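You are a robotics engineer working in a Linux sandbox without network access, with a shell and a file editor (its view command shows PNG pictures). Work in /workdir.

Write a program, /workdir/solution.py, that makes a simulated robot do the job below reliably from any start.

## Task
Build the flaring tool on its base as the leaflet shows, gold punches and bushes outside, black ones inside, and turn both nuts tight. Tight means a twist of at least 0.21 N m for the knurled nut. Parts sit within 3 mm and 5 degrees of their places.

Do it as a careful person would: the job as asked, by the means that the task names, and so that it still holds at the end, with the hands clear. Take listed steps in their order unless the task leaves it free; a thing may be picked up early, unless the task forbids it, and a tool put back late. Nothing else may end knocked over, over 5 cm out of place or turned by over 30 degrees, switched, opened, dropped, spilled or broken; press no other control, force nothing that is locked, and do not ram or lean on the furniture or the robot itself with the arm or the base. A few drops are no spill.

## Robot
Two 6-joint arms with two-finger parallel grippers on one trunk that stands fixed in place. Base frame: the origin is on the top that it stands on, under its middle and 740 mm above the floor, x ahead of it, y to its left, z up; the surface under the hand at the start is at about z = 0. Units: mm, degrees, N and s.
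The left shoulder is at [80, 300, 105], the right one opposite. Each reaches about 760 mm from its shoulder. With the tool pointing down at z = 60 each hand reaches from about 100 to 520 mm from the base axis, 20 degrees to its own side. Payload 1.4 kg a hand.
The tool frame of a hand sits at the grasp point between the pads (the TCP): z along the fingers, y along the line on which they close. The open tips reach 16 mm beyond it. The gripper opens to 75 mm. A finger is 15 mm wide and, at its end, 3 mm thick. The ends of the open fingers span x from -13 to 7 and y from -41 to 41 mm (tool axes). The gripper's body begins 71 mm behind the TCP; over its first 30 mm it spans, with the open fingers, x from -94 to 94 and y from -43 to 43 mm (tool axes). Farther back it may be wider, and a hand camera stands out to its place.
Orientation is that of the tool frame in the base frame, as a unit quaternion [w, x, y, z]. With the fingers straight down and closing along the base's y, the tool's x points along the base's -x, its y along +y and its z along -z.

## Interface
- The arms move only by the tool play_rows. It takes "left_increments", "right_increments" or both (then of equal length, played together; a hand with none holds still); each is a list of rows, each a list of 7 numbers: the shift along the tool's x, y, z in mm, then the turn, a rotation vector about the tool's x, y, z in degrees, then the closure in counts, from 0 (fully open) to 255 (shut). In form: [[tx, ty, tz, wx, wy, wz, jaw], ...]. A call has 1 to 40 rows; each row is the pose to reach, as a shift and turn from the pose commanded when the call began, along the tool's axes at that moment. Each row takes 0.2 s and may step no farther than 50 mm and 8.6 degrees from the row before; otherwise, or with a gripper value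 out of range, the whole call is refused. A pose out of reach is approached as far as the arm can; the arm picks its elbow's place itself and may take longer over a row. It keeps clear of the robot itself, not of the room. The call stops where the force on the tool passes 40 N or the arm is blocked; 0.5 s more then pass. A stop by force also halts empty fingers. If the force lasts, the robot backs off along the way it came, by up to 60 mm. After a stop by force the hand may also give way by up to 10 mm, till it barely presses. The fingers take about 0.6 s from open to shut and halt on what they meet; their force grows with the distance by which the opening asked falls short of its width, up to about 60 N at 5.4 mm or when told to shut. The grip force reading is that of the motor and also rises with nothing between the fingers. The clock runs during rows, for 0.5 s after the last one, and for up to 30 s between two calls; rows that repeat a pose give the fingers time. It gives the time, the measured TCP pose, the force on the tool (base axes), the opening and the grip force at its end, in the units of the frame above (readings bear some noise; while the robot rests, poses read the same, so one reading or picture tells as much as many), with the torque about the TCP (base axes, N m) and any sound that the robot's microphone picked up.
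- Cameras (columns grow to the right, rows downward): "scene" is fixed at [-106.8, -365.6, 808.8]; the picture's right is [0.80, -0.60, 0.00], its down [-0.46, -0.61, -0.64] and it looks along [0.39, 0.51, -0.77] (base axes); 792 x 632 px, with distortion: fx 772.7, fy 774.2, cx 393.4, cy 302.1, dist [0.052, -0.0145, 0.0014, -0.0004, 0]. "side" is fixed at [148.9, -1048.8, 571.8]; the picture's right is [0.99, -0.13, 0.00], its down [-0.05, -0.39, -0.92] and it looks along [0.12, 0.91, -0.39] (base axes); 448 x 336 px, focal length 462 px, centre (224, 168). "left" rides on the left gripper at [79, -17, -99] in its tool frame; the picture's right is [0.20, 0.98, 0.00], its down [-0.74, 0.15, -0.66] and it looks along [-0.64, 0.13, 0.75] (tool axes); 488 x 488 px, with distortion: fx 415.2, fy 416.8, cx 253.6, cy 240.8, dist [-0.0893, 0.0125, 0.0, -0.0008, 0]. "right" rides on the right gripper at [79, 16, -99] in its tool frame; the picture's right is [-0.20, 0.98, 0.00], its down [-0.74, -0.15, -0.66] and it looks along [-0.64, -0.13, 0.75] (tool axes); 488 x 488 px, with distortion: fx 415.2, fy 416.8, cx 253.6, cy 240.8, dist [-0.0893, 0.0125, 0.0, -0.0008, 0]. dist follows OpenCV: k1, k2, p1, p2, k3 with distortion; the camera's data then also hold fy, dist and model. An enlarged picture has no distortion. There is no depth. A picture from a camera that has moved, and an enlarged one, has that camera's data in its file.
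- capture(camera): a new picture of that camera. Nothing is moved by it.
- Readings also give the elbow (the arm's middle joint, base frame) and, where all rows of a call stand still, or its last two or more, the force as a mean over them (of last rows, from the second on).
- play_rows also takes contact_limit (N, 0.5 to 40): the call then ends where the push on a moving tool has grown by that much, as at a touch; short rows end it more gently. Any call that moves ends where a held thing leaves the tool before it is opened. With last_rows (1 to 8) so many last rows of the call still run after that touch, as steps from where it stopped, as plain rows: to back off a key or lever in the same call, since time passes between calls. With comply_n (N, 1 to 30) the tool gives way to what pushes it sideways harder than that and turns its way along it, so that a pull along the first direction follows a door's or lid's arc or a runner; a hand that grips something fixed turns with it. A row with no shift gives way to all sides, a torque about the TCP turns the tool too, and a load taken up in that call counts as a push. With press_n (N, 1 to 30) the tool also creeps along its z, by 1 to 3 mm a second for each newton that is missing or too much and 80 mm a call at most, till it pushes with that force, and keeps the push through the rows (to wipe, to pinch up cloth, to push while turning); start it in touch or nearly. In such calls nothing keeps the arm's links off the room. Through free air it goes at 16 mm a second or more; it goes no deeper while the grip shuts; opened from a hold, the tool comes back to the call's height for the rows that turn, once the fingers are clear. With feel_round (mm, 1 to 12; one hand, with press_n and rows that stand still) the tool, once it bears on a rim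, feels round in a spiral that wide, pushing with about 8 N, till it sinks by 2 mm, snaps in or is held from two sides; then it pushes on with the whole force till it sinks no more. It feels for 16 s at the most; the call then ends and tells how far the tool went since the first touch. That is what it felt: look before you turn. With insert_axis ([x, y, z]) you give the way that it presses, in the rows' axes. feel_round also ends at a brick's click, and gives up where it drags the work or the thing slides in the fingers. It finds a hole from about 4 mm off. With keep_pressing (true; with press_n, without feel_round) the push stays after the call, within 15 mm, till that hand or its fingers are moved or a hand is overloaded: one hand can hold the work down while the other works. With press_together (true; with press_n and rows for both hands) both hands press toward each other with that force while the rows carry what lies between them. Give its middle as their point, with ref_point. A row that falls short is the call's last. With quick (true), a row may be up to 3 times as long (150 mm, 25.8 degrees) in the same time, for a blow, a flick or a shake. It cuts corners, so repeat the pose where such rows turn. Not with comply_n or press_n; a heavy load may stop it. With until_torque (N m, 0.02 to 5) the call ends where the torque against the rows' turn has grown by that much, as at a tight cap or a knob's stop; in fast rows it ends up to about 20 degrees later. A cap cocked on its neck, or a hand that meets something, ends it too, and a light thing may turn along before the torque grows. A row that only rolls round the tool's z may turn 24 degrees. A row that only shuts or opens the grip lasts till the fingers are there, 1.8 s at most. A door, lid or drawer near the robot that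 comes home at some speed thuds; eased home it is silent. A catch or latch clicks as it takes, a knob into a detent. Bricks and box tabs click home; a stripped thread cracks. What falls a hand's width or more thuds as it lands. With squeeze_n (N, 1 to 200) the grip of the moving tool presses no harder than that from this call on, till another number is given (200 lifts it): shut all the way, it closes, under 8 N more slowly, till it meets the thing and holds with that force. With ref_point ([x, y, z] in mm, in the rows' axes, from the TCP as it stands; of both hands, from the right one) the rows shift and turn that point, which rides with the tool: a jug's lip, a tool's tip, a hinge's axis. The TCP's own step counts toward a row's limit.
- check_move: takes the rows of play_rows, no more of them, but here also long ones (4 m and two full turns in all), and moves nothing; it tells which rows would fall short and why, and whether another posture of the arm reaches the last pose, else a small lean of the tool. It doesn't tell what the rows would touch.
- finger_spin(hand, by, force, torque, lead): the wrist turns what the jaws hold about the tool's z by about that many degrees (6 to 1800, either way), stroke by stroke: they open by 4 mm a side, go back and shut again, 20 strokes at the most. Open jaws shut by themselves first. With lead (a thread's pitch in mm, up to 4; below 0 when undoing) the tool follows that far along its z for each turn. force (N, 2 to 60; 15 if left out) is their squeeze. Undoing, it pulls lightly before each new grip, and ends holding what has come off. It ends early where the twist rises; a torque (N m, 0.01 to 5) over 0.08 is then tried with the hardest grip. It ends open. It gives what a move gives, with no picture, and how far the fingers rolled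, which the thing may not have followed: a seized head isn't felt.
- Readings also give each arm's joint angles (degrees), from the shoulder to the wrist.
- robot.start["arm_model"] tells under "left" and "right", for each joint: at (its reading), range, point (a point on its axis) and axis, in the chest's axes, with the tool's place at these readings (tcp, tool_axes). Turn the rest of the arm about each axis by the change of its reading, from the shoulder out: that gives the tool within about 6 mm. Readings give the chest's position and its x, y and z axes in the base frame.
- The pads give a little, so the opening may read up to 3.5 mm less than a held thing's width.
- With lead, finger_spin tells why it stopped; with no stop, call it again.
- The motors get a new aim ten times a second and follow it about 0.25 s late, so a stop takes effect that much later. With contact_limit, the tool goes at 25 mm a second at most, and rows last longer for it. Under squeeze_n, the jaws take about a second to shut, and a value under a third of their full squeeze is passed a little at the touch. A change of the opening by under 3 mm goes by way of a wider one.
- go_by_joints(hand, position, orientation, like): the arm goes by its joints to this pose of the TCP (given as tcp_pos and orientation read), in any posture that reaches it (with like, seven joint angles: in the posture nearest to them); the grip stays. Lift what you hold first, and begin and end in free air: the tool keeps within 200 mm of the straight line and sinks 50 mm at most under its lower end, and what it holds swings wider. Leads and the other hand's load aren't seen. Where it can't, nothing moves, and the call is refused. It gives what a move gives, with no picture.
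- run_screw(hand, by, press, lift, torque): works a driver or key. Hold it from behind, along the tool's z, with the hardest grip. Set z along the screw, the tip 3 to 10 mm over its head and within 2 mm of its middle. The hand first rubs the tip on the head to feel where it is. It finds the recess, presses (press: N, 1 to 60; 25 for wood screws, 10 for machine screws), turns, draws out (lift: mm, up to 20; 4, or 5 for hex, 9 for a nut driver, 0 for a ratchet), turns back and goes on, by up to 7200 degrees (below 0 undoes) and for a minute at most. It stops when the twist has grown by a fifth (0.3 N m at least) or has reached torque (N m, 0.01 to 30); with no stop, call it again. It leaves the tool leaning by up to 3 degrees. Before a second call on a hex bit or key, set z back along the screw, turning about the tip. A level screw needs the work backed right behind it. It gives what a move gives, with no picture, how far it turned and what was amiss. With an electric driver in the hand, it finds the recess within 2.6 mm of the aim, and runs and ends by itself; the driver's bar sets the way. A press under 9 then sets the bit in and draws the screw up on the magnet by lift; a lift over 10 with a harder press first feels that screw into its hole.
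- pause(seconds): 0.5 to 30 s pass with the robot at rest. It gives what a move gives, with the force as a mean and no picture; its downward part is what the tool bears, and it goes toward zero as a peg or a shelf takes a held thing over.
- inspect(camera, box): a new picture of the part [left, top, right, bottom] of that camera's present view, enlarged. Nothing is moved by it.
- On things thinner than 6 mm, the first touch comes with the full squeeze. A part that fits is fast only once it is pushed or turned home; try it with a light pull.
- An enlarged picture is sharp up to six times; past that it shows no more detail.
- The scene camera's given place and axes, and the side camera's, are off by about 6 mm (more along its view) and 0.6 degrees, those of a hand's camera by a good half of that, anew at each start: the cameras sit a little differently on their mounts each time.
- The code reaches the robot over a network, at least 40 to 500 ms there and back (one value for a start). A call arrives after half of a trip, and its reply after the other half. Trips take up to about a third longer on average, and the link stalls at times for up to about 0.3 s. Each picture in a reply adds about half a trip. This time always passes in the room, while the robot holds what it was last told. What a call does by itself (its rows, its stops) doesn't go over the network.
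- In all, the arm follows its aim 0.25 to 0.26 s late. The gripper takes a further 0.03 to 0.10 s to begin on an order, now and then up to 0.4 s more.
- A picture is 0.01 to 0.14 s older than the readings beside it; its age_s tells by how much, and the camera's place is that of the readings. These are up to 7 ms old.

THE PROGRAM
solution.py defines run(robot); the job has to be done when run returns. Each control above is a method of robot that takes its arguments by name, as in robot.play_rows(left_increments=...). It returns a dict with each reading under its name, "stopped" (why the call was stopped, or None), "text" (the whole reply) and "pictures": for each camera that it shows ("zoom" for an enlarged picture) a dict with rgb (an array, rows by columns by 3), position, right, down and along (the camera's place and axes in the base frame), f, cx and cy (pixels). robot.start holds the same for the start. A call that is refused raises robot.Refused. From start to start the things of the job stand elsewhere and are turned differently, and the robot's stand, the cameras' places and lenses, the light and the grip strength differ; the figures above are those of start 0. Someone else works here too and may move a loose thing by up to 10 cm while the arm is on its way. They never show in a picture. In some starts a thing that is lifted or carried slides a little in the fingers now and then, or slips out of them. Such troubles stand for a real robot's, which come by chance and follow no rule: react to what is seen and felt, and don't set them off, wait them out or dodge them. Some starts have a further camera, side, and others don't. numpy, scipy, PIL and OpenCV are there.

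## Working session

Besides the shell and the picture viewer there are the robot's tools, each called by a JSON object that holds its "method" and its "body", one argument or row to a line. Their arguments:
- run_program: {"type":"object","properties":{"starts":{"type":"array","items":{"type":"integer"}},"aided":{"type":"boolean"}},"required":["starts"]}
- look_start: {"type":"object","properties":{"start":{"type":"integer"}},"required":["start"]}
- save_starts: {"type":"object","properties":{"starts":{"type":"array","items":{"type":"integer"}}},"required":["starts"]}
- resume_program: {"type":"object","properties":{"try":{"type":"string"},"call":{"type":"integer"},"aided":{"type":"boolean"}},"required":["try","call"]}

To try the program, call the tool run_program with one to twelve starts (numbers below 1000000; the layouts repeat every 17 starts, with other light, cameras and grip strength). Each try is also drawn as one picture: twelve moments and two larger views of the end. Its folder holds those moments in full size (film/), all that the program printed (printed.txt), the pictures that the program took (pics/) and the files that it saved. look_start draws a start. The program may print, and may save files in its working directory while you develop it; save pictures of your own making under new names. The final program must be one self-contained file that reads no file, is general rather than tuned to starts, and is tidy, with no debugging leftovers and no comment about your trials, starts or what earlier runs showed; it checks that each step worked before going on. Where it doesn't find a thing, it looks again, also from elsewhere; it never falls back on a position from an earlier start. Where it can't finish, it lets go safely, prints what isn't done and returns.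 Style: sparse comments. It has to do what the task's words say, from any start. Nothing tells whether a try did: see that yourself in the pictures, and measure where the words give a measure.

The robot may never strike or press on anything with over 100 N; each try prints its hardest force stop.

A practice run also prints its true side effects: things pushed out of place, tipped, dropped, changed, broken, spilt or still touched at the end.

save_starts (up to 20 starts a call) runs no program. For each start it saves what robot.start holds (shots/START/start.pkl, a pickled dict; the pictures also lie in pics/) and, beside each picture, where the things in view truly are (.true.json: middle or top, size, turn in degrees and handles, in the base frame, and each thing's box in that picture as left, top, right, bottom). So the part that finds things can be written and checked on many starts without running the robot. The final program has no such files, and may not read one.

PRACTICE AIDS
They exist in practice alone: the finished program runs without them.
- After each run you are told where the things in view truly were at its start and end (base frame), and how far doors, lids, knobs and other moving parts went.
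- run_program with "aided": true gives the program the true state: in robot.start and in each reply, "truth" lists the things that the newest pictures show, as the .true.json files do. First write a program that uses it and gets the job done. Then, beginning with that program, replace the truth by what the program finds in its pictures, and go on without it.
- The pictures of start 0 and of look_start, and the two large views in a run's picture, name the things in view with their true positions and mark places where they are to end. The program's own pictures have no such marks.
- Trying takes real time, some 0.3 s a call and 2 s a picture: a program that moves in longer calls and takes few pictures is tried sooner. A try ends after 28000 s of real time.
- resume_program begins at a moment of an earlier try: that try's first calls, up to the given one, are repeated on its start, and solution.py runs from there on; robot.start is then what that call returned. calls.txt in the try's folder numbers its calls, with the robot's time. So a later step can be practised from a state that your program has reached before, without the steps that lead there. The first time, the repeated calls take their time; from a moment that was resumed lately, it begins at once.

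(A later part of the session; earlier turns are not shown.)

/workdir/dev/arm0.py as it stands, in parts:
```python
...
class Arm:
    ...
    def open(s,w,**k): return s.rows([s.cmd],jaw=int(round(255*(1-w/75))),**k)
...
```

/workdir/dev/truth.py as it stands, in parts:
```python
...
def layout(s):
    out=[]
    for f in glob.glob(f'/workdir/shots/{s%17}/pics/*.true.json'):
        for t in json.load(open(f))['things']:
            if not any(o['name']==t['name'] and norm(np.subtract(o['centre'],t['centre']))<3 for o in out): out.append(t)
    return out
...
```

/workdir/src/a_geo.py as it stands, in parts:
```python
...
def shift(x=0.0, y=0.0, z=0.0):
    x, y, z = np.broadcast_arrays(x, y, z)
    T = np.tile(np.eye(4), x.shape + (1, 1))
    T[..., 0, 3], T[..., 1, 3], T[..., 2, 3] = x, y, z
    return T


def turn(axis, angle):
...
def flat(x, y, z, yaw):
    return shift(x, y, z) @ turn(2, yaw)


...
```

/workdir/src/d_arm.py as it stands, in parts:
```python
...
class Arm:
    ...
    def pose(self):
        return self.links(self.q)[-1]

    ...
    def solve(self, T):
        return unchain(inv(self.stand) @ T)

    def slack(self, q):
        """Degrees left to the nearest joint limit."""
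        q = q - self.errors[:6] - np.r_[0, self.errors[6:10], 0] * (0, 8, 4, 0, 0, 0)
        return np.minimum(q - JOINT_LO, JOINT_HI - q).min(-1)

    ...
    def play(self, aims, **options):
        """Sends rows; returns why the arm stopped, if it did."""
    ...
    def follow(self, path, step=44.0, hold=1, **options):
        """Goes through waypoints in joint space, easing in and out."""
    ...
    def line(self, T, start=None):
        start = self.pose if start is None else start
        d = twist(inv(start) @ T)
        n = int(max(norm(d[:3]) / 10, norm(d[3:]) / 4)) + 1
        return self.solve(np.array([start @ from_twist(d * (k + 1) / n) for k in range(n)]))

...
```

```bash
cd /workdir && cat src/e_paths.py src/f_calib.py src/g_find.py
```

```text
from d_arm import *


# ---------------------------------------------------------------- free moves and viewpoints

JOINT_WEIGHT = np.array([1.0, 1.0, 0.8, 0.6, 0.6, 0.5])


def travel(a, b):
    return norm((a - b) * JOINT_WEIGHT, axis=-1)


def path_is_free(arm, way, solids, ends):
    """Far from its two ends a path needs more room than the ends themselves have."""
    q = np.concatenate([np.linspace(a, b, int(travel(a, b) / 1.5) + 2) for a, b in zip(way, way[1:])])
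    tcp = arm.links(q)[-1][:, :3, 3]
    need = np.minimum(9, np.minimum(ends[0] - 0.8 + 0.1 * norm(tcp - tcp[0], axis=1),
                                    ends[1] - 0.8 + 0.1 * norm(tcp - tcp[-1], axis=1)))
    return all((arm.gaps(q[k::5], solids, arm.width, arm.load) >= need[k::5]).all() for k in range(min(5, len(q))))


def route(arm, start, goal, solids):
    ends = arm.gaps(np.array([start, goal]), solids, arm.width, arm.load)

    def raised(q, by):
        T = shift(z=by) @ arm.links(q)[-1]
        up = arm.solve(T)
        if arm.slack(up) < 0:
            up = np.clip(up, JOINT_LO + arm.errors[:6], JOINT_HI + arm.errors[:6] - 2)
        return up

    def tucked(q):
        return np.array([q[0], -15, 100, 75, q[4], q[5]])

    leave = [[], [raised(start, 35)], [raised(start, 80)], [raised(start, 130)], [raised(start, 60), tucked(start)]]
    enter = [[], [raised(goal, 35)], [raised(goal, 80)], [raised(goal, 130)], [tucked(goal), raised(goal, 60)]]
    ways = [np.array([start] + a + b + [goal]) for a in leave for b in enter]
    ways.sort(key=lambda w: travel(w[1:], w[:-1]).sum())
    for way in ways:
        if path_is_free(arm, way, solids, ends):
            return way[1:]
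    rng = np.random.default_rng(0)
    for _ in range(150):
        via = [np.clip(q + rng.normal(0, 1, 6) * (12, 12, 12, 12, 20, 30) - (0, 10, 0, 0, 0, 0),
                       JOINT_LO + 6, JOINT_HI - 6) for q in (start, goal)]
        if path_is_free(arm, np.array([start] + via + [goal]), solids, ends):
            return via + [goal]
    raise Trouble("no free path for the %s arm" % arm.name)


def viewpoints(arm, point, distances):
    """Joint angles that show a point above the fingers, and the slant of each line of sight."""
    yaw, pitch, lean, far = grid(np.arange(0, 360, 15), (-30, -15, 0, 15, 30), (-30, -15, 0, 15, 30), distances)
    T = turn(2, yaw) @ DOWN @ turn(1, pitch) @ turn(0, lean)
    at = arm.mount[:3, 3] + far[:, None] * (arm.mount[:3, :3] @ unit(np.array([0, -0.2, 1])))
    T[:, :3, 3] = point - (T[:, :3, :3] @ at[..., None])[..., 0]
    q = arm.solve(T)
    ok = arm.slack(q) > 2
    eyes = (T[ok] @ arm.mount)[:, :3, 3]
    return q[ok], eyes, angle(eyes - point, UP)


def first_free(arm, q, cost, solids, width, need=9.0, load=None):
    order = np.argsort(cost)
    order = order[np.isfinite(cost[order])]
    for part in np.array_split(order, len(order) // 60 + 1) if len(order) else ():
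        free = part[arm.gaps(q[part], solids, width, load) >= need]
        if len(free):
            return free[0]
    return None
from e_paths import *


# ---------------------------------------------------------------- calibration

ERROR_SPREAD = np.r_[1.2, 1.2, 1.2, 2, 2, 2.5, 0.05, 0.08, 0.5, 0.6, [4.0] * 3, [0.3] * 3, 0.35, 0.35, 2, 2, 0.7]
ARM_NOISE = np.r_[[0.5] * 3, [0.12] * 3]


class Fingertips:
    """The outline that the two fingers show to their own camera."""
    CORNERS = np.array([(-29.3, 0.8, -10.6), (-14.8, 0, 5.4), (-5.1, 0, 15.6), (5.3, 0, 15.4), (5.4, 2.8, 16),
                        (5.3, 4.8, 5.4), (5.3, 7.4, -9.6)])
    lo = hi = np.array([0, 0, TIP])
    solids = ()

    def __init__(self, width):
        ends = [(self.CORNERS + (0, width / 2, 0)) * (1, s, 1) for s in (-1, 1)]
        self.sides = [(a, b) for e in ends for a, b in zip(e, e[1:])]

    def outline(self, eye, spacing):
        t = np.linspace(0.15, 0.85, 8)[:, None]
        return (np.concatenate([a + (b - a) * t for a, b in self.sides]),
                np.repeat([unit(b - a) for a, b in self.sides], len(t), 0))


def fit_fingertips(view):
    view.mask[:] = 0
    tips = Thing(Fingertips(view.arm.width), view.tool)
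    sight = unit(tips.centre - view.eye) @ view.tool[:3, :3]
    return Fit([view], [tips], (8, 8, 8, 0.01, 0.01, 0.01), axes=view.tool[:3, :3], reach=1.0, search=11,
               tries=[np.r_[d * sight, 0, 0, 0] for d in np.arange(-18, 19, 1.5)])


class Calibration:
    """Finds joint offsets, sag and camera mounts from views of things that lie flat on the table."""

    def __init__(self, arms):
        self.arms, self.marks, self.sights = arms, [], []
        self.centre = {arm: np.zeros(21) for arm in arms}
        self.spread = {arm: ERROR_SPREAD.copy() for arm in arms}

    def set_mount(self, arm, fit):
        arm.errors[10:13] -= twist(inv(fit.pivot) @ fit.move @ fit.pivot)[:3]
        self.centre[arm][10:13], self.spread[arm][10:13] = arm.errors[10:13], 0.05

    def landmark(self, T):
        self.marks.append((twist(T)[[0, 1, 5]],) * 2)
        return len(self.marks) - 1

    def pose(self, mark):
        x, y, yaw = self.marks[mark][1]
        return flat(x, y, 0, yaw)

    def add(self, view, mark, fit):
        seen = fit.move @ fit.pivot
        lever = np.eye(6)
        lever[:3, 3:] = np.radians(np.cross(np.eye(3), seen[:3, 3] - view.tool[:3, 3])).T
        C = inv(fit.info + 1e-3 * np.eye(6)) + lever * ARM_NOISE ** 2 @ lever.T
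        self.sights.append((view.arm, view.read, mark, inv(view.T) @ seen, inv(fit.T) @ seen,
                            np.linalg.cholesky(inv(C)).T))

    def misfit(self, x):
        marks = x[42:].reshape(-1, 3)
        out = []
        for arm, errors in zip(self.arms, x[:42].reshape(2, 21)):
            arm.errors = errors
            own = [s[1:] for s in self.sights if s[0] is arm]
            if own:
                q, mark, seen, offset, weight = map(np.array, zip(*own))
                T = flat(*marks[mark, :2].T, 0, marks[mark, 2]) @ offset
                d = twist(inv(arm.links(q + arm.bend(q))[-1] @ arm.mount @ seen) @ T)
                out.append((weight @ d[..., None])[..., 0])
        return np.concatenate(out)

    def solve(self):
        centre = np.concatenate([self.centre[a] for a in self.arms] + [m[0] for m in self.marks])
        prior = 1 / np.concatenate([self.spread[a] for a in self.arms] + [(15, 15, 2)] * len(self.marks)) ** 2
        x = np.concatenate([a.errors for a in self.arms] + [m[1] for m in self.marks])
        for k in range(4):
            r = self.misfit(x)
            weight = np.repeat(1 / (1 + (r * r).sum(1) / 30) if k else np.ones(len(r)), 6)
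            J = np.stack([(self.misfit(x + d) - r).ravel() for d in np.eye(len(x)) * 1e-3], 1) / 1e-3
            x = x - np.linalg.solve(J.T * weight @ J + np.diag(prior), J.T @ (weight * r.ravel()) + prior * (x - centre))
        self.marks = [(m[0], now) for m, now in zip(self.marks, x[42:].reshape(-1, 3))]
        return self.misfit(x)
from f_calib import *


# ---------------------------------------------------------------- finding things

def colour_map(view, colour):
    """Where the picture has this colour, judged against the table's colour in the same camera."""
    if not hasattr(view, "shades"):
        c = np.log((cv2.GaussianBlur(view.rgb.astype(np.float32), (0, 0), 0.9) + 4) / (view.white + 4))
        view.shades = c.mean(2), c[..., 0] - c[..., 1], c[..., 1] - c[..., 2]
    light, red, yellow = view.shades
    if colour == "gold":
        return (yellow > 0.36) & (red > -0.1) & (red < 0.45)
    if colour == "red":
        return (red > 0.28) & (yellow < 0.1)
    if colour == "blue":
        return (yellow < -0.36) & (red + yellow < -0.6) & (light > -1.1)
    if colour == "black":
        return (light < -0.72) & (yellow < 0.12) & (red < 0.2) & (red + yellow > -0.75)
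    if colour == "wood":
        return (red > 0.07) & (red < 0.3) & (yellow > 0.08) & (yellow < 0.45)
    if colour == "steel":
        return (red + 1.5 * yellow - 0.2 * np.maximum(light, 0) < -0.2) & (light > -0.65) & (red + yellow > -0.6)
    table = (abs(red) < 0.09) & (yellow < 0.1) & (yellow - 0.3 * np.maximum(light, 0) > -0.11) & (light > -0.7)
    return table if colour == "table" else ~table & ~colour_map(view, "wood")


def sample(view, image, P):
    """1 where a point falls on the image's set pixels, -1 where not, 0 where it cannot be seen."""
    uv = view.project(P)
    ok = view.shows(uv, 1)
    out = np.zeros(ok.shape, np.float32)
    u, v = np.round(uv[ok]).astype(int).T
    out[ok] = image[v, u] * 2.0 - 1
    return out


def colour_share(views, thing, others=()):
    """How much of what can be seen of a thing has its colour."""
    right = total = 0
    for view in views:
        hulls = [s.corners() for s in thing.solids()]
        if thing.shape is DOWEL and abs(thing.T[2, 2]) > 0.8:
            hulls = [H[H[:, 2] > thing.centre[2]] for H in hulls]
        v, u = np.nonzero(view.paint(hulls) > view.mask)
        pick = slice(None, None, len(u) // 300 + 1)
        u, v = u[pick], v[pick]
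        P = view.eye + view.ray(np.stack([u, v], 1)) * (norm(thing.centre - view.eye) - thing.shape.hi[1])
        seen = colour_map(view, thing.shape.colour)[v, u][~hidden(P, view.eye, others)]
        right, total = right + seen.sum(), total + len(seen)
    return right / max(total, 1)


def slab_guesses(view, shape, z, area, count=3):
    """The level poses, with the underside at z, at which a big thing's top best covers its colour."""
    lo, hi = shape.solids[0].corners().min(0), shape.solids[0].corners().max(0)
    x, y = grid(np.linspace(lo[0] + 5, hi[0] - 5, 10), np.linspace(lo[1] + 5, hi[1] - 5, 5))
    inner = np.stack([x, y, np.full_like(x, hi[2])], 1)
    rim = (abs(x - x.mean()) > np.ptp(x) / 2.01, abs(y) > np.ptp(y) / 2.01)
    outer = np.concatenate([inner[rim[k]] + 15 * np.sign(inner[rim[k]] - inner.mean(0)) * np.eye(3)[k] for k in (0, 1)])
    image = colour_map(view, shape.colour)
    step = hi[1] / 9 + 3
    x, y = grid(np.arange(area[0], area[1], step), np.arange(area[2], area[3], step))
    if shape is LEAFLET:
        outer = apply(inv(LEAFLET_SLANT), [(-14, y, 0) for y in np.linspace(-200, 200, 14)]
                      + [(x, y, 0) for x in (0, 15, 30) for y in (-240, 240)])
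        turns, inner = turn(2, np.arange(-15, 16, 2.5)) @ LEAFLET_SLANT, inner[inner[:, 0] < 180]
    else:
        near = cv2.dilate(image.astype(np.uint8), np.ones((7, 7)))
        ok = np.any([sample(view, near, np.stack([x + dx, y + dy, 0 * x + z + hi[2]], 1)) > 0
                     for dx, dy in ((0, 0), (12, 12), (-12, -12))], 0)
        x, y, turns = x[ok], y[ok], turn(2, np.arange(0, 90 if shape is BOARD else 180, 5))
    at = np.stack([x, y, 0 * x + z], 1)
    score = np.array([sample(view, image, at[:, None] + apply(R, inner)).mean(1)
                      - sample(view, image, at[:, None] + apply(R, outer)).mean(1) for R in turns])
    found = []
    while len(found) < count and score.size and score.max() > 0.5:
        k, i = np.unravel_index(score.argmax(), score.shape)
        found.append(shift(*at[i]) @ turns[k])
        score[:, norm(at - at[i], axis=1) < 35] = -2
    return found


def floor_under(P, supports):
    z = np.zeros(P.shape[:-1])
    for s in supports:
        over = (abs(s.local(P))[..., :2] < s.half[:2]).all(-1)
        z = np.maximum(z, over * (s.T[2, 3] + s.half[2]))
    return z


def skin(shape, spacing):
    """Points on a shape's edges and barrels."""
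    P = [shape.edges[::max(1, round(spacing / shape.pitch)), 0]]
    for x, y, r, z0, z1 in shape.barrels:
        a, z = grid(np.arange(8) * np.pi / 4, np.arange(z0, z1, spacing))
        P.append(np.stack([x + r * np.cos(a), y + r * np.sin(a), z], 1))
    return np.concatenate(P)


def height_above(shape, T, supports):
    P = apply(T, skin(shape, 3))
    return (P[..., 2] - floor_under(P, supports)).min(-1)


def resting_tilts(shape):
    if shape in PUNCH.values():
        return 83, 180
    if shape in BUSH.values():
        return 0, 82, 90, 180
    return 0, 90


def pin_guesses(view, shape, blob, corner, supports):
    """Poses of a turned part whose silhouette best matches a blob, with how well they do."""
    v, u = np.nonzero(blob)
    uv = np.array([u.mean(), v.mean()]) + corner
    middle = (shape.lo + shape.hi) / 2
    levels = {0.0} | {round(float(s.T[2, 3] + s.half[2])) for s in supports
                      if floor_under(view.ground(uv, s.T[2, 3] + s.half[2] + 5), [s]) > 0}
    beside = supports and min(s.distance(view.ground(uv, 15)) for s in supports) < 22
    found = []
    for tilt in resting_tilts(shape) + ((35, 50, 65, 115, 135) if beside and shape.hi[2] > 20 else ()):
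        turns = turn(2, np.arange(0, 360, 15) if tilt % 180 else [0]) @ turn(1, tilt)
        for R, level in itertools.product(turns, levels if tilt in resting_tilts(shape) else [0]):
            hulls = [apply(R, s.corners() - middle) for s in shape.solids]
            low = min(H[:, 2].min() for H in hulls)
            if shape is DOWEL and tilt == 0:
                hulls = [H[H[:, 2] > 0] for H in hulls]
            weight = [s.half[0] * s.half[2] for s in shape.solids]
            lump = np.average([H.mean(0) for H in hulls], 0, weight)
            centre = view.ground(uv, level - low + lump[2]) - lump
            canvas = np.zeros(blob.shape, np.uint8)
            for H in hulls:
                cv2.fillConvexPoly(canvas, cv2.convexHull(np.int32((view.project(H + centre) - corner) * 4)), 1, shift=2)
            overlap = (canvas & blob).sum() / (canvas | blob).sum()
            found.append((overlap - 0.06 * (tilt not in resting_tilts(shape)), shift(*centre) @ R @ shift(*-middle)))
    found.sort(key=lambda f: -f[0])
    return [(overlap, T) for overlap, T in found[:8] if overlap > 0.3 and height_above(shape, T, supports) > -14][:3]


def blobs(view, colour, blank):
    """Patches of one colour, each as a cut-out mask, the cut-out's corner and its area in square mm."""
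    image = np.uint8(colour_map(view, colour) & (blank == 0) & (view.mask == 0))
    image = cv2.morphologyEx(image, cv2.MORPH_CLOSE, np.ones((3, 3)))
    count, labels, stats, centres = cv2.connectedComponentsWithStats(image)
    for k in range(1, count):
        x, y, w, h, pixels = stats[k]
        scale = view.scale(view.ground(centres[k], 10))
        if pixels > 10 and 25 < pixels / scale ** 2 < 1800 and max(w, h) < 60 * scale:
            pad = int(20 * scale)
            blob = np.pad(np.uint8(labels[y:y + h, x:x + w] == k), pad)
            cv2.fillPoly(blob, cv2.findContours(blob, cv2.RETR_EXTERNAL, cv2.CHAIN_APPROX_NONE)[0], 1)
            yield blob, np.array([x - pad, y - pad]), view.ground(centres[k], 10)
```

```bash
cd /workdir && cat solution.py dev/truth.py dev/mock.py dev/draw.py dev/t_cal.py dev/mkviews.py dev/t_find.py tools/montage.py; ls runs runs/014_start3 shots/0 shots/0/pics; cat shots/0/pics/000_scene.true.json | head -c 3500
```

```text
import sys; sys.path.insert(0,'/workdir/dev')
from truth import *
import os,time
def park(arm,scene):
    X,Y=grid(np.arange(120,640,20.),np.arange(-520,620,20.)); P=np.stack([X,Y,0*X],1)
    best=[]
    for yaw in (-25,0,25,50):
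        for q in ((-35,130,66),(-15,125,55),(-35,110,80)):
            q=np.array([yaw*arm.side,*q,0,0.]); keep=arm.read; arm.read=arm.links(q)[-1]
            best.append((hidden(P,scene.eye,arm.solids()).sum()-yaw*0.3,list(q))); arm.read=keep
    return np.array(min(best)[1])
def run(robot):
    s=int(os.getcwd().split('start')[-1]); L=layout(s); B=board_pose(L); A=base_pose(L)
    log=[]; t0=time.time(); out=open('log.txt','w')
    scene=View(robot.start['pictures']['scene'])
    arms=[Arm(robot,h) for h in ('left','right')]
    things=[Thing(BOARD,B),Thing(BASE,A)]+[Thing(sh,B@shift(x,y,z)) for sh,x,y,z in BOARD_STOCK]
    room=[box((530,-400,0),(900,500,300)),box((-300,max(B[1,3]+340,500),0),(900,1200,900)),rod((0,0,0),(0,0,110),60),rod((0,0,60),(-170,0,560),30),box((100,-600,0),(600,700,85))]+solids_of(things)
    def go(a,q,hold=3):
        o=arms[1-arms.index(a)]
        r=a.follow(route(a,a.q,q,room+o.solids()),hold=hold)
        print(a.name,a.reply['time_s'],r,q.round(),twist(inv(a.aim)@a.read).round(1),a.reply[a.name+'_contact_force'],file=out,flush=True)
    def snap(a,tag,box=None):
        p=(robot.capture(camera=a.name)['pictures'][a.name] if box is None else robot.inspect(camera=a.name,box=box)['pictures']['zoom'])
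        log.append((tag,a.name,a.reply,p,a.aim))
    P=[park(a,scene) for a in arms]
    for a,q in zip(arms,P): go(a,q,1)
    for a in arms: a.take(arms[1].reply)
    log.append(('scene','scene',arms[1].reply,robot.capture(camera='scene')['pictures']['scene'],None))
    for i in range(3):
        for j in range(3):
            x=int(i*(792-290)/2); y=int(j*(632-231)/2)
            log.append(('tile','scene',arms[1].reply,robot.inspect(camera='scene',box=[x,y,x+290,y+231])['pictures']['zoom'],None))
    for a,p in zip(arms,P):
        seen=[]; o=arms[1-arms.index(a)]
        for k in range(8):
            tgt=(B if a.side>0 and k%3!=2 else A)[:3,3]+30*UP
            q,eyes,slant=viewpoints(a,tgt,(280,340,420))
            cost=np.maximum(slant-45,0)*3+travel(q,a.q)*0.15+norm(eyes-tgt,axis=1)*0.1
            if seen: cost-=np.min([travel(q,v) for v in seen],0)
            i=first_free(a,q,cost,room+o.solids(),75)
            if i is None: print('noview',file=out); continue
            seen.append(q[i]); go(a,q[i]); snap(a,'cal')
            if k==0: snap(a,'tips',[110,100,400,390])
        go(a,p,1)
    pickle.dump((robot.start,log),open('log.pkl','wb')); print(time.time()-t0,file=out)
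import sys; sys.path.insert(0,'/workdir/src')
from e_paths import *
NAMES={'tool base':BASE,'die plate':DIE_PLATE,'punch plate':PUNCH_PLATE,'backing plate':BACKING_PLATE,'dowel pin':DOWEL,'brass collar':COLLAR,'die spring':SPRING,
 'gold die bush':BUSH['gold'],'black die bush':BUSH['black'],'gold punch':PUNCH['gold'],'black punch':PUNCH['black']}
import json,glob,pickle
def layout(s):
    out=[]
    for f in glob.glob(f'/workdir/shots/{s%17}/pics/*.true.json'):
        for t in json.load(open(f))['things']:
            if not any(o['name']==t['name'] and norm(np.subtract(o['centre'],t['centre']))<3 for o in out): out.append(t)
    return out
def board_pose(L):
    b=[t for t in L if 'bush' in t['name']]; yaw=b[0]['yaw']+90
    g=[t for t in b if 'gold' in t['name']]; k=[t for t in b if 'black' in t['name']]
    R=turn(2,yaw); loc=apply(inv(R),[t['centre'] for t in b]); x=loc[:,0].mean()+78
    if len(g)==2: y=max(apply(inv(R),[t['centre'] for t in g])[:,1])-78
    elif len(k)==2: y=min(apply(inv(R),[t['centre'] for t in k])[:,1])+78
    else: y=loc[:,1].mean()
    return R@shift(x,y,0)
def base_pose(L):
    t=[t for t in L if t['name']=='tool base'][0]; return flat(*t['centre'][:2],0,t['yaw'])
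from truth import *
import copy
class Mock:
    class Refused(Exception): pass
    def __init__(s,n):
        s.start=pickle.load(open(f'/workdir/shots/{n%17}/start.pkl','rb')); s.r={k:v for k,v in s.start.items() if k!='pictures'}
        s.arms={h:Arm(s,h) for h in ('left','right')}; s.T={h:a.pose for h,a in s.arms.items()}; s.calls=0
    def play_rows(s,left_increments=None,right_increments=None,**k):
        s.r=dict(s.r); s.calls+=1
        for h,rows in (('left',left_increments),('right',right_increments)):
            if rows:
                assert len(rows)<=40
                T=[np.eye(4)]+[from_twist(r[:6]) for r in rows]
                for a,b in zip(T,T[1:]):
                    d=twist(inv(a)@b); assert norm(d[:3])<50 and norm(d[3:])<8.6,d
                s.T[h]=s.T[h]@T[-1]; x,y,z,w=Rotation.from_matrix(s.T[h][:3,:3]).as_quat()
                s.r[h+'_tcp_pos']=list(s.T[h][:3,3]); s.r[h+'_orientation']=[w,x,y,z]; s.r[h+'_width']=75*(1-rows[-1][6]/255)
                s.r['time_s']+=0.2*len(rows)+0.7
        return s.r
    def capture(s,camera):
        p=dict(s.start['pictures'][camera])
        if camera in s.T:
            C=s.T[camera]@s.arms[camera].given_mount; p.update(right=C[:3,0],down=C[:3,1],along=C[:3,2],position=C[:3,3])
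        return {'pictures':{camera:p}}
    def inspect(s,camera,box): return {'pictures':{'zoom':s.capture(camera)['pictures'][camera]}}
import sys; sys.path[:0]=['/workdir/tools']
from montage import montage
import cv2,numpy as np
def draw(view,fits=(),scale=1.0,gain=1.0,mask=False):
    im=view.rgb[:,:,::-1]
    if gain!=1: im=np.uint8(255*(im/255.)**(1/gain))
    im=im.copy()
    if mask: im[cv2.morphologyEx(view.mask,cv2.MORPH_GRADIENT,np.ones((2,2)))>0]=(255,0,255)
    im=cv2.resize(im,None,fx=scale,fy=scale,interpolation=cv2.INTER_CUBIC)
    for f in fits:
        for v,uv,w in f.marks:
            if v is view:
                for p,k in zip(uv,w):
                    q=(p+.5)*scale-.5; cv2.circle(im,(int(round(q[0])),int(round(q[1]))),0 if scale<1.5 else 1,(0,255,0) if k>.15 else (0,0,255),-1)
    return im
import sys,time; sys.path[:0]=['/workdir/dev','/workdir/src']
from truth import *
from f_calib import *
from draw import *
np.set_printoptions(linewidth=200,suppress=True,precision=2)
def calibrate(f,show=False):
    s=int(f.split('start')[1].split('/')[0]); st,L=pickle.load(open(f,'rb'))
    class R: start=st
    arms={h:Arm(R,h) for h in ('left','right')}; cal=Calibration(list(arms.values())); lay=layout(s)
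    mb=cal.landmark(board_pose(lay)); ma=cal.landmark(base_pose(lay)); ims=[]; n={'left':0,'right':0}; t0=time.time()
    for tag,h,r,p,aim in L:
        if tag=='tips':
            a=arms[h]; a.reply=r; fit=fit_fingertips(a.view_of(p)); cal.set_mount(a,fit); print('  tips',round(fit.support,2),a.errors[10:13],fit.spread[:3])
    for tag,h,r,p,aim in L:
        if tag!='cal': continue
        a=arms[h]; a.reply=r; fits=[]
        for m in ((mb,ma) if h=='left' and n[h]%3!=2 else (ma,mb)):
            v=a.view_of(p); B=cal.pose(mb); groups={mb:[Thing(BOARD,B)]+[Thing(sh,B@shift(x,y,z)) for sh,x,y,z in BOARD_STOCK],ma:[Thing(BASE,cal.pose(ma))]}
            first=not any(x[0] is a for x in cal.sights)
            if not v.shows(v.project(groups[m][0].centre[None]))[0] and not first: continue
            fit=Fit([v],groups[m],(15,15,15,3,3,3),solids_of(groups[ma+mb-m]),reach=6 if n[h]<3 else 4,search=55 if first else 25 if n[h]<4 else 10,tries=spins(v.eye-groups[m][0].centre,6 if first else 3 if n[h]<4 else 0))
            fits.append((v,fit))
            if show: print(h,m,round(fit.support,2),fit.count,twist(inv(fit.pivot)@fit.move@fit.pivot),fit.spread)
            if fit.support>0.45 and fit.count>150: cal.add(v,m,fit); cal.solve()
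        n[h]+=1
        for v2,f2 in fits: f2.marks=[(v,)+m[1:] for m in f2.marks]
        ims.append(draw(v,[f2 for _,f2 in fits],mask=True))
    r=cal.solve()
    print(s,'chi2',(r*r).sum(1).round(0),round(time.time()-t0,1))
    for a in arms.values(): print('  ',a.errors,a.mount[:3,3])
    print('  ',[m[1]-m[0] for m in cal.marks])
    if show: montage(ims[:12],'/workdir/viz/m1.png',4,0.8)
    return arms,cal,L
if __name__=='__main__':
    for f in sys.argv[1:]: calibrate(f,len(sys.argv)==2)
import sys; sys.path[:0]=['/workdir/dev','/workdir/src']
from t_cal import *
out={}
for f in sorted(glob.glob('runs/01[34]*/log.pkl')):
    arms,cal,L=calibrate(f); s=int(f.split('start')[1].split('/')[0]); V=[]
    for tag,h,r,p,aim in L:
        if tag=='scene':
            for a in arms.values(): a.take(r)
            sol=[x for a in arms.values() for x in a.solids()]
        if tag in('scene','tile'): v=View(p)
        elif tag=='cal': arms[h].reply=r; v=arms[h].view_of(p); v.arm=h
        else: continue
        del v.tone; v.tag=tag; V.append(v)
    out[s]=(V,cal.pose(0),cal.pose(1),sol)
pickle.dump(out,open('/tmp/views.pkl','wb'))
import sys,time; sys.path[:0]=['/workdir/dev','/workdir/src']
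from t_cal import *
from g_find import *
D=pickle.load(open('/tmp/views.pkl','rb'))
FIXED=[rod((0,0,0),(0,0,110),58),rod((0,0,60),(-170,0,560),30)]+[box((20,y-105,0),(100,y+105,5)) for y in (-300,300)]
AREA=(60,700,-650,700); ims=[]
for s,(V,B,A,sol) in D.items():
    lay=layout(s); t0=time.time()
    for v in V: v.tone=View({'f':1,'cx':0,'cy':0,'rgb':v.rgb},v.T).tone
    S=V[:10]
    for v in S: v.paint([x.corners() for x in sol+FIXED],v.mask)
    x,y=grid(np.arange(120,520,8),np.arange(-330,500,8)); uv=S[0].project(np.stack([x,y,0*x],1)); u,w=uv[S[0].shows(uv)].astype(int).T
    for v in S: v.white=np.median(S[0].rgb[w,u],0)
    fits=[]; print('start',s); things=[]
    for shape,z in ((LEAFLET,0),(BOARD,0),(BASE,0),(RACK,0),(PUNCH_PLATE,10),(BACKING_PLATE,22),(DIE_PLATE,6)):
        out=[]
        for T in slab_guesses(S[0],shape,z,(480,680,-350,400) if shape is LEAFLET else AREA):
            for R in turn(2,[0,90,180,270] if shape is BOARD else [0]):
                g=[Thing(shape,T@R)]+([Thing(sh,T@R@shift(x,y,z)) for sh,x,y,z in BOARD_STOCK] if shape is BOARD else [])
                f=Fit(S[:1],g,(12,12,6,.7,.7,3),solids_of(things),reach=5,search=16,tries=spins(UP,4.5)); out.append((round(f.support,2),f.count,round(colour_share(S[:1],Thing(shape,f.T)),2),f))
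        out.sort(key=lambda o:-o[0]); tr=[t for t in lay if NAMES[t['name']] is shape]
        print('  ',shape.name,[o[:3] for o in out[:3]],Thing(shape,out[0][3].T).centre.round() if out else None,tr[0]['centre'] if tr else '',round(time.time()-t0,1))
        if out: fits.append(out[0][3])
    im=draw(S[0],fits,mask=True); ims.append(im)
    if s==9:
        lab=np.zeros_like(im)
        for c,k in dict(table=(120,120,120),wood=(0,80,160),gold=(0,255,255),red=(0,0,255),blue=(255,0,0),black=(60,0,60),steel=(255,200,150)).items(): lab[colour_map(S[0],c)]=k
        ims.append(lab)
montage(ims,'viz/m1.png',3,0.66)
import sys,cv2,numpy as np
def montage(files,out,cols=2,scale=1.0,labels=None):
    ims=[cv2.imread(f) if isinstance(f,str) else f for f in files]
    ims=[cv2.resize(i,None,fx=scale,fy=scale,interpolation=cv2.INTER_CUBIC if scale>1 else cv2.INTER_AREA) for i in ims]
    h=max(i.shape[0] for i in ims);w=max(i.shape[1] for i in ims)
    rows=(len(ims)+cols-1)//cols
    M=np.zeros((rows*h,cols*w,3),np.uint8)
    for k,i in enumerate(ims):
        i=i.copy()
        lab=labels[k] if labels else (files[k][-28:] if isinstance(files[k],str) else str(k))
        cv2.putText(i,lab,(4,16),0,0.5,(0,255,255),1)
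        M[k//cols*h:k//cols*h+i.shape[0],k%cols*w:k%cols*w+i.shape[1]]=i
    cv2.imwrite(out,M)
if __name__=='__main__':
    montage(sys.argv[4:],sys.argv[1],int(sys.argv[2]),float(sys.argv[3]))
runs:
002_start1
003_start10
004_start10
005_start10
006_start10
007_start10
008_start10
009_start10
010_start10
011_start0
011_start1
011_start2
011_start3
011_start4
011_start5
011_start6
011_start7
011_start8
012_start1
013_start1
014_start13
014_start14
014_start15
014_start3
014_start4
014_start9

runs/014_start3:
calls.txt
film
film.png
log.pkl
log.txt
pics
printed.txt
solution.py

shots/0:
pics
start.pkl

shots/0/pics:
000_left.json
000_left.png
000_left.true.json
000_right.json
000_right.png
000_right.true.json
000_scene.json
000_scene.png
000_scene.true.json
000_side.json
000_side.png
000_side.true.json
{"time_s": 0.0, "things": [{"name": "tool base", "centre": [255.0, 111.0, 58.0], "size": [200.0, 90.0, 117.0], "yaw": 150.0, "tilt": 0, "foot_top_z": [0.0, 117.0], "box": [309, 275, 473, 378]}, {"name": "die plate", "centre": [218.0, -187.0, 7.0], "size": [120.0, 40.0, 14.0], "yaw": -87.0, "tilt": 0, "foot_top_z": [0.0, 14.0], "box": [476, 482, 578, 588]}, {"name": "punch plate", "centre": [448.0, 133.0, 7.0], "size": [196.0, 44.0, 14.0], "yaw": -119.0, "tilt": 0, "foot_top_z": [0.0, 14.0], "box": [462, 210, 525, 322]}, {"name": "backing plate", "centre": [509.0, -121.0, 26.0], "size": [196.0, 44.0, 8.0], "yaw": -77.0, "tilt": 0, "foot_top_z": [22.0, 30.0], "box": [588, 301, 692, 375]}, {"name": "gold die bush", "centre": [317.0, 458.0, 34.0], "size": [14.0, 14.0, 23.0], "yaw": -90.0, "tilt": 0, "foot_top_z": [22.0, 45.0], "box": [281, 154, 291, 165]}, {"name": "gold punch", "centre": [554.0, 218.0, 5.0], "size": [12.0, 12.0, 40.0], "yaw": -71.0, "tilt": 83, "foot_top_z":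 [-5.0, 14.0], "box": [496, 194, 513, 210]}, {"name": "black die bush", "centre": [317.0, 354.0, 34.0], "size": [14.0, 14.0, 23.0], "yaw": -90.0, "tilt": 0, "foot_top_z": [22.0, 45.0], "box": [319, 191, 329, 203]}, {"name": "black punch", "centre": [231.0, 313.0, 5.0], "size": [12.0, 12.0, 40.0], "yaw": -57.0, "tilt": 83, "foot_top_z": [-5.0, 14.0], "box": [281, 248, 298, 268]}, {"name": "black die bush", "centre": [317.0, 302.0, 34.0], "size": [14.0, 14.0, 23.0], "yaw": -90.0, "tilt": 0, "foot_top_z": [22.0, 45.0], "box": [340, 211, 350, 223]}, {"name": "black punch", "centre": [549.0, 372.0, 5.0], "size": [12.0, 12.0, 40.0], "yaw": 14.0, "tilt": 83, "foot_top_z": [-5.0, 14.0], "box": [431, 144, 451, 156]}, {"name": "gold die bush", "centre": [317.0, 406.0, 34.0], "size": [14.0, 14.0, 23.0], "yaw": -90.0, "tilt": 0, "foot_top_z": [22.0, 45.0], "box": [299, 172, 309, 183]}, {"name": "gold punch", "centre": [339.0, 246.0, 5.0], "size": [12.0, 12.0, 40.0], "yaw": -134.0, "tilt": 83, "foot_top_z": [-6.0, 15.0], "box": [366, 246, 395, 255]}, {"name": "dowel pin", "centre": [277.0, 246.0, 20.0], "size": [10.0, 10.0, 40.0], "yaw": -29.0, "tilt": 0, "foot_top_z": [0.0, 40.0], "box": [340, 251, 348, 275]}, {"name": "brass collar", "centre": [421.0, 406.0, 40.0], "size": [28.0, 28.0, 10.0], "yaw": -90.0, "tilt": 0, "foot_top_z": [35.0, 45.0], "box": [353, 143, 371, 159]}, {"name": "die spring", "centre": [473.0, 406.0, 54.0], "size": [25.0, 25.0, 38.0], "yaw": -90.0, "tilt": 0, "foot_top_z": [35.0, 73.0], "box": [381, 116, 398, 145]}, {"name": "dowel pin", "centre": [324.0, 510.0, 20.0], "size": [10.0, 10.0, 40.0], "yaw": 60.0, "tilt": 0, "foot_top_z": [0.0, 40.0], "box": [269, 138, 277, 155]}]}
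```

View /workdir/start0/pics/000_scene.png

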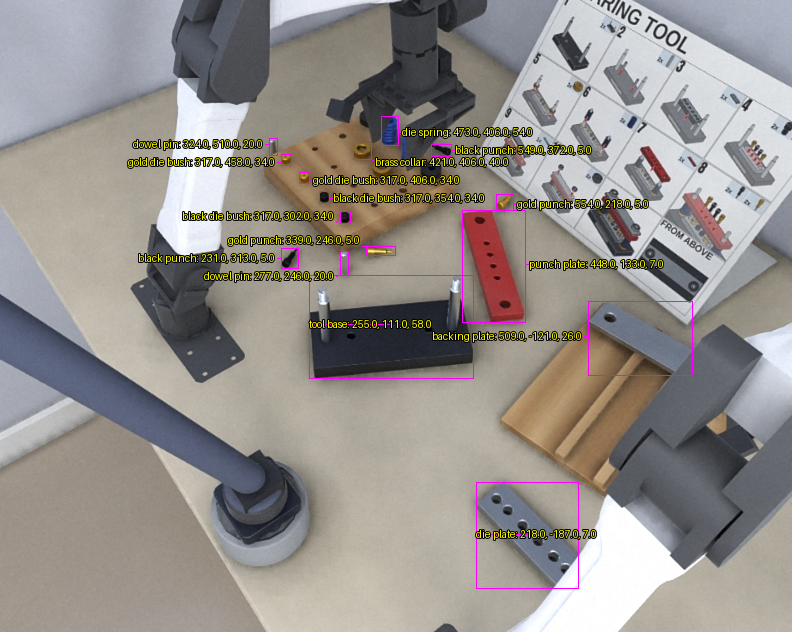

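```bash
cd /workdir && ls viz pics runs/013_start1/pics | head -80; python3 -c "
import sys; sys.path.insert(0,'dev')
from truth import *
for s in range(17):
    L=layout(s)
    print(s,'|'.join('%s %d,%d,%d y%d t%d'%(t['name'].replace(' plate','P').replace('punch','pu').replace('dowel pin','dw').replace('gold ','g').replace('black ','b').replace('tool ',''),*t['centre'],t['yaw'],t['tilt']) for t in sorted(L,key=lambda t:t['name']) if not any(k in t['name'] for k in ('bush','collar','spring'))))
"
```

```text
pics:

runs/013_start1/pics:
000_left.json
000_left.png
000_right.json
000_right.png
000_scene.json
000_scene.png
000_side.json
000_side.png
004_scene.json
004_scene.png
005_zoom.json
005_zoom.png
006_zoom.json
006_zoom.png
007_zoom.json
007_zoom.png
008_zoom.json
008_zoom.png
009_zoom.json
009_zoom.png
010_zoom.json
010_zoom.png
011_zoom.json
011_zoom.png
012_zoom.json
012_zoom.png
013_zoom.json
013_zoom.png
015_left.json
015_left.png
016_zoom.json
016_zoom.png
020_left.json
020_left.png
023_left.json
023_left.png
025_left.json
025_left.png
028_left.json
028_left.png
030_left.json
030_left.png
033_left.json
033_left.png
035_left.json
035_left.png
039_right.json
039_right.png
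040_zoom.json
040_zoom.png
043_right.json
043_right.png
045_right.json
045_right.png
048_right.json
048_right.png
051_right.json
051_right.png
053_right.json
053_right.png
056_right.json
056_right.png
058_right.json
058_right.png

viz:
m1.png
m2.png
m3.png
m4.png
0 backingP 509,-121,26 y-77 t0|bpu 231,313,5 y-57 t83|bpu 549,372,5 y14 t83|dieP 218,-187,7 y-87 t0|dw 277,246,20 y-29 t0|dw 324,510,20 y60 t0|gpu 554,218,5 y-71 t83|gpu 339,246,5 y-134 t83|puP 448,133,7 y-119 t0|base 255,111,58 y150 t0
1 backingP 393,-467,26 y-112 t0|bpu 192,135,5 y92 t83|bpu 134,-6,5 y150 t83|dieP 336,-173,7 y95 t0|dw 267,268,20 y91 t0|dw 263,59,20 y-21 t0|gpu 224,9,5 y161 t83|gpu 493,312,5 y143 t83|puP 165,-409,13 y-106 t16|base 467,-111,58 y-120 t0
2 backingP 540,-224,26 y-84 t0|bpu 635,454,5 y143 t83|bpu 442,217,5 y12 t83|dieP 318,-160,17 y147 t10|dw 440,261,20 y117 t0|dw 491,233,20 y-115 t0|gpu 254,-7,5 y-137 t83|gpu 239,108,5 y-168 t83|puP 455,-233,29 y-84 t0|base 369,121,58 y-90 t0
3 backingP 459,-186,26 y-95 t0|bpu 282,187,5 y-38 t83|bpu 233,175,5 y-166 t83|dieP 190,-168,7 y-171 t0|dw 188,420,20 y-2 t0|dw 241,271,20 y165 t0|gpu 370,288,5 y-93 t83|gpu 484,525,5 y-152 t83|puP 178,71,7 y25 t0|base 436,155,58 y75 t0
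4 backingP 414,-377,26 y-94 t0|bpu 486,-9,5 y40 t83|bpu 360,355,5 y56 t83|dieP 189,-256,13 y-140 t17|dw 264,330,20 y-19 t0|dw 394,-2,20 y-59 t0|gpu 484,43,5 y-179 t83|gpu 444,-61,5 y-14 t83|puP 278,-426,19 y178 t0|base 433,-166,58 y-2 t0
5 backingP 481,-376,26 y-109 t0|bpu 136,94,5 y-44 t83|bpu 221,197,5 y-127 t83|dieP 286,-196,7 y89 t0|dw 405,136,20 y-83 t0|dw 542,334,20 y133 t0|gpu 557,266,5 y-63 t83|puP 399,-349,29 y-109 t0|base 280,42,58 y177 t0
6 backingP 462,-245,26 y-78 t0|bpu 468,190,5 y-59 t83|bpu 172,102,5 y-6 t83|dieP 247,-341,15 y138 t9|dw 459,468,20 y-150 t0|dw 195,256,20 y136 t0|gpu 267,-106,5 y79 t83|gpu 440,55,5 y62 t83|puP 378,-262,29 y-78 t0|base 314,98,58 y-102 t0
7 backingP 516,-220,26 y-90 t0|bpu 482,239,5 y134 t83|bpu 300,191,5 y176 t83|dieP 275,-226,13 y-108 t18|dw 393,499,20 y-114 t0|dw 264,510,20 y-141 t0|gpu 351,148,5 y-88 t83|gpu 124,378,5 y-77 t83|puP 430,-221,29 y-90 t0|base 457,64,58 y100 t0
8 backingP 461,-389,26 y-88 t0|bpu 392,347,5 y-145 t83|bpu 640,213,5 y-157 t83|dieP 217,-171,7 y-153 t0|dw 427,306,20 y3 t0|dw 260,43,20 y7 t0|gpu 352,-232,5 y153 t83|gpu 245,321,5 y74 t83|puP 375,-392,29 y-88 t0|base 481,-73,58 y-75 t0
9 backingP 458,-185,26 y-90 t0|bpu 263,321,25 y47 t1|bpu 279,265,5 y118 t83|dieP 240,70,7 y-97 t0|dw 301,548,20 y-93 t0|dw 497,274,20 y-27 t0|gpu 380,606,5 y34 t83|gpu 204,305,5 y-44 t83|puP 230,-228,16 y134 t6|base 387,209,58 y-87 t0
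10 backingP 567,-245,26 y-83 t0|bpu 251,287,5 y-124 t83|bpu 531,441,5 y-147 t83|dieP 229,-188,7 y-96 t0|dw 259,462,20 y118 t0|dw 211,178,20 y74 t0|gpu 503,171,5 y-64 t83|gpu 337,230,5 y-100 t83|puP 368,-138,13 y-163 t17|base 361,112,58 y50 t0
11 backingP 469,-377,26 y-92 t0|bpu 486,49,5 y-94 t83|bpu 243,7,5 y100 t83|dieP 342,-208,7 y131 t0|dw 502,343,20 y-25 t0|dw 203,126,20 y-112 t0|gpu 541,91,5 y-176 t83|gpu 202,204,5 y-85 t83|puP 205,-334,7 y84 t0|base 484,-95,58 y-73 t0
12 backingP 475,-360,26 y-110 t0|bpu 202,152,5 y118 t83|bpu 537,177,5 y128 t83|dieP 201,-268,7 y-83 t0|dw 302,407,20 y135 t0|dw 342,-118,20 y161 t0|gpu 597,264,5 y61 t83|gpu 391,385,5 y94 t83|puP 395,-330,29 y-110 t0|base 467,-40,58 y-77 t0
13 backingP 558,-479,26 y-100 t0|bpu 362,5,5 y87 t83|bpu 506,43,5 y115 t83|dieP 316,-498,15 y129 t8|dw 406,64,20 y-176 t0|dw 523,305,20 y-65 t0|gpu 210,157,5 y-78 t83|gpu 218,339,5 y-34 t83|puP 339,-180,7 y28 t0|base 514,-134,58 y-87 t0
14 backingP 499,-354,26 y-111 t0|bpu 444,408,5 y103 t83|bpu 629,355,5 y-19 t83|dieP 214,-181,7 y-62 t0|dw 303,412,20 y-33 t0|dw 376,436,20 y-156 t0|gpu 376,500,5 y79 t83|gpu 566,336,5 y16 t83|puP 419,-324,29 y-111 t0|base 225,53,58 y-147 t0
15 backingP 519,-176,26 y-84 t0|bpu 285,486,5 y-151 t83|dieP 160,-89,7 y106 t0|dw 172,529,20 y-107 t0|dw 305,556,20 y131 t0|gpu 421,528,5 y46 t83|gpu 538,493,5 y-125 t83|puP 271,93,7 y133 t0|base 455,166,58 y-85 t0
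16 backingP 546,-233,26 y-91 t0|bpu 634,442,5 y-139 t83|bpu 411,220,5 y-59 t83|dieP 233,-246,7 y-99 t0|dw 541,370,20 y-2 t0|dw 225,198,20 y71 t0|gpu 427,566,5 y154 t83|gpu 240,221,5 y92 t83|puP 460,-231,29 y-91 t0|base 255,58,58 y-165 t0
```

```bash
cd /workdir && cat runs/014_start3/log.txt | cut -c1-160 | head -12; cat runs/014_start3/printed.txt | head -40; head -c 1500 runs/014_start3/calls.txt; ls runs/00*/ | head -60
```

```text
left 2.7 None [ 50. -35. 110.  80.   0.   0.] [-0.2  0.   0.1  0.4 -0.2  0.5] [-1.1, 2.4, 1.6]
right 5.3 None [-50. -35. 130.  66.   0.   0.] [-0.1 -0.5 -0.5 -0.1  0.3 -0.9] [1.2, -1.8, 1.4]
left 8.6 None [ 34. -19. 115.  66.  12. -11.] [0.2 0.8 0.3 0.  0.  0.2] [-1.5, -0.9, 0.8]
left 14.7 None [ -5.   2. 101.  79. -33. 110.] [-0.4 -0.6 -0.2 -0.3 -0.1 -0.5] [-2.9, 0.5, -1.7]
left 21.4 None [ -37.   17.   79.   75.  -19. -109.] [ 0.   0.7 -0.3  0.  -0.   0.6] [-3.1, 3.4, -1.7]
left 25.7 None [  55.   10.   94.   82.   33. -104.] [-0.4 -0.6  0.7  0.2 -0.1 -0. ] [1.3, 2.5, 0.3]
left 28.4 None [  51.  -37.  136.   50.   29. -101.] [ 0.7  1.   0.2 -0.2  0.5 -0.6] [0.2, 2.0, 2.4]
left 31.3 None [  -5.  -18.  127.   36.   23. -111.] [-0.7  3.5  0.2 -0.2 -0.   0.4] [-1.0, -0.2, 0.7]
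left 37.9 None [ 39. -34. 130.  56.  12. 112.] [ 0.3  0.6 -0.2 -0.2 -0.  -0.2] [-0.4, -1.1, -2.0]
left 40.6 None [42.  2. 94. 82. 15. 87.] [ 0.3  0.5  0.3 -0.2  0.3  0.5] [-1.9, -2.5, -2.6]
left 44.3 None [ 50. -35. 110.  80.   0.   0.] [ 0.7 -0.8  0.3  0.2  0.2  0.4] [1.8, 0.3, 1.9]
right 49.4 None [ 36.  32.  69.  49. -30.  98.] [ 0.  -1.8  1.5  0.4 -0.2  0.2] [5.5, 2.3, 0.4]
1 2.7 s play_rows
2 5.3 s play_rows
3 5.4 s capture
4 5.5 s inspect
5 5.6 s inspect
6 5.8 s inspect
7 5.9 s inspect
8 6.0 s inspect
9 6.2 s inspect
10 6.3 s inspect
11 6.4 s inspect
12 6.5 s inspect
13 8.6 s play_rows
14 8.7 s capture
15 8.8 s inspect
16 14.7 s play_rows
17 14.7 s capture
18 21.4 s play_rows
19 21.4 s capture
20 25.7 s play_rows
21 25.8 s capture
22 28.4 s play_rows
23 28.5 s capture
24 31.3 s play_rows
25 31.4 s capture
26 37.9 s play_rows
27 38.0 s capture
28 40.6 s play_rows
29 40.7 s capture
30 44.3 s play_rows
31 49.4 s play_rows
32 49.5 s capture
33 49.6 s inspect
34 57.5 s play_rows
35 57.6 s capture
36 63.1 s play_rows
37 63.2 s capture
38 66.8 s play_rows
39 67.1 s capture
40 68.9 s play_rows
41 69.0 s capture
42 71.3 s play_rows
43 71.4 s capture
44 76.2 s play_rows
45 76.3 s capture
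46 79.3 s play_rows
47 79.4 s capture
48 85.9 s play_rows
runs/002_start1/:
pics

runs/003_start10/:
calls.txt
film
film.png
pics
printed.txt
solution.py

runs/004_start10/:
calls.txt
film
film.png
pics
printed.txt
solution.py

runs/005_start10/:
calls.txt
film
film.png
log.pkl
pics
printed.txt
solution.py

runs/006_start10/:
calls.txt
film
film.png
log.pkl
pics
printed.txt
solution.py

runs/007_start10/:
film
film.png
pics
printed.txt
solution.py

runs/008_start10/:
calls.txt
film
film.png
log.pkl
pics
printed.txt
solution.py

runs/009_start10/:
film
film.png
log.pkl
pics
printed.txt
solution.py
```

```bash
cd /workdir && python3 tools/montage.py viz/m1.png 2 1.0 runs/014_start9/pics/015_left.png runs/014_start9/pics/020_left.png runs/014_start3/pics/015_left.png runs/014_start13/pics/015_left.png 2>&1 | tail -1; ls runs/014_start9/pics | grep png | tr '\n' ' '
```

```text
000_left.png 000_right.png 000_scene.png 000_side.png 003_scene.png 004_zoom.png 005_zoom.png 006_zoom.png 007_zoom.png 008_zoom.png 009_zoom.png 010_zoom.png 011_zoom.png 012_zoom.png 014_left.png 015_zoom.png 018_left.png 021_left.png 023_left.png 026_left.png 028_left.png 031_left.png 033_left.png 038_right.png 039_zoom.png 042_right.png 044_right.png 047_right.png 049_right.png 052_right.png 054_right.png 057_right.png 
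```

```bash
cd /workdir && cat > solution.py <<'EOF'
import sys; sys.path.insert(0,'/workdir/dev')
from truth import *
import os,time
def run(robot):
    out=open('log.txt','w')
    a=Arm(robot,'left')
    def err(T): 
        d=a.pose[:3,3]-T[:3,3]; return d.round(1)
    room=[]
    for (x,y,z,yaw,tilt) in ((300,120,150,0,0),(250,0,150,60,10),(330,330,150,-60,0),(380,100,150,-30,-25)):
        T=flat(x,y,z,yaw)@DOWN@turn(1,tilt)
        print('pose',x,y,z,a.slack(a.solve(T)),file=out)
        if a.slack(a.solve(T))<1: continue
        a.follow([a.solve(T)],hold=1); e=[err(T)]
        for k in range(6):
            a.play([a.aim]*2); e.append(err(T))
        print(' hold',*e,file=out)
        e=[]
        for k in range(8):
            T=shift(z=-2)@T; a.follow([a.solve(T)],step=2,hold=0); e.append(err(T))
        print(' down',*e,file=out)
        e=[]
        for d in ((1,0,0),(0,1,0),(-1,0,0),(0,-1,0),(0.5,0.5,0),(-.5,-.5,0)):
            T=shift(*d)@T; a.follow([a.solve(T)],step=2,hold=2); e.append(err(T))
        print(' side',*e,file=out)
        e=[]
        for d in (15,-15,15,-15,15,-15):
            T=shift(z=d)@T; a.follow(a.line(T),step=3,hold=0); e.append(err(T))
        print(' updown',*e,file=out,flush=True)
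EOF
```

```text
(no output)
```

{"method": "run_program", "body": {
  "starts": [1]
}}

```text
start 1: the program ran to its end; ended at 145 s after 108 calls; force stops 0; side effects: none; picture: runs/015_start1/film.png
truly, at the start (base frame, mm): tool base middle [467.0, -111.0, 58.0], turned -120.0 degrees; die plate middle [336.0, -173.0, 7.0], turned 95.0 degrees; punch plate middle [165.0, -409.0, 13.0], turned -106.0 degrees; backing plate middle [393.0, -467.0, 26.0], turned -112.0 degrees; gold die bush middle [317.0, 208.0, 34.0], turned -90.0 degrees; gold punch middle [224.0, 9.0, 5.0], turned 161.0 degrees; black die bush middle [317.0, 104.0, 34.0], turned -90.0 degrees; black punch middle [192.0, 135.0, 5.0], turned 92.0 degrees; black die bush middle [317.0, 52.0, 34.0], turned -90.0 degrees; black punch middle [134.0, -6.0, 5.0], turned 150.0 degrees; gold die bush middle [317.0, 156.0, 34.0], turned -90.0 degrees; gold punch middle [493.0, 312.0, 5.0], turned 143.0 degrees; dowel pin middle [267.0, 268.0, 20.0], turned 91.0 degrees; brass collar middle [421.0, 156.0, 40.0], turned -90.0 degrees; die spring middle [473.0, 156.0, 54.0], turned -90.0 degrees; dowel pin middle [263.0, 59.0, 20.0], turned -21.0 degrees
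truly, at the end (base frame, mm): tool base middle [467.0, -111.0, 58.0], turned -120.0 degrees; die plate middle [336.0, -173.0, 7.0], turned 95.0 degrees; punch plate middle [165.0, -409.0, 13.0], turned -106.0 degrees; backing plate middle [393.0, -467.0, 26.0], turned -112.0 degrees; gold die bush middle [317.0, 208.0, 34.0], turned -90.0 degrees; gold punch middle [224.0, 9.0, 5.0], turned 161.0 degrees; black die bush middle [317.0, 104.0, 34.0], turned -90.0 degrees; black punch middle [192.0, 135.0, 5.0], turned 92.0 degrees; black die bush middle [317.0, 52.0, 34.0], turned -90.0 degrees; black punch middle [134.0, -6.0, 5.0], turned 150.0 degrees; gold die bush middle [317.0, 156.0, 34.0], turned -90.0 degrees; gold punch middle [493.0, 312.0, 5.0], turned 143.0 degrees; dowel pin middle [267.0, 268.0, 20.0], turned 91.0 degrees; brass collar middle [421.0, 156.0, 40.0], turned -90.0 degrees; die spring middle [473.0, 156.0, 54.0], turned -90.0 degrees; dowel pin middle [263.0, 59.0, 20.0], turned -21.0 degrees
```

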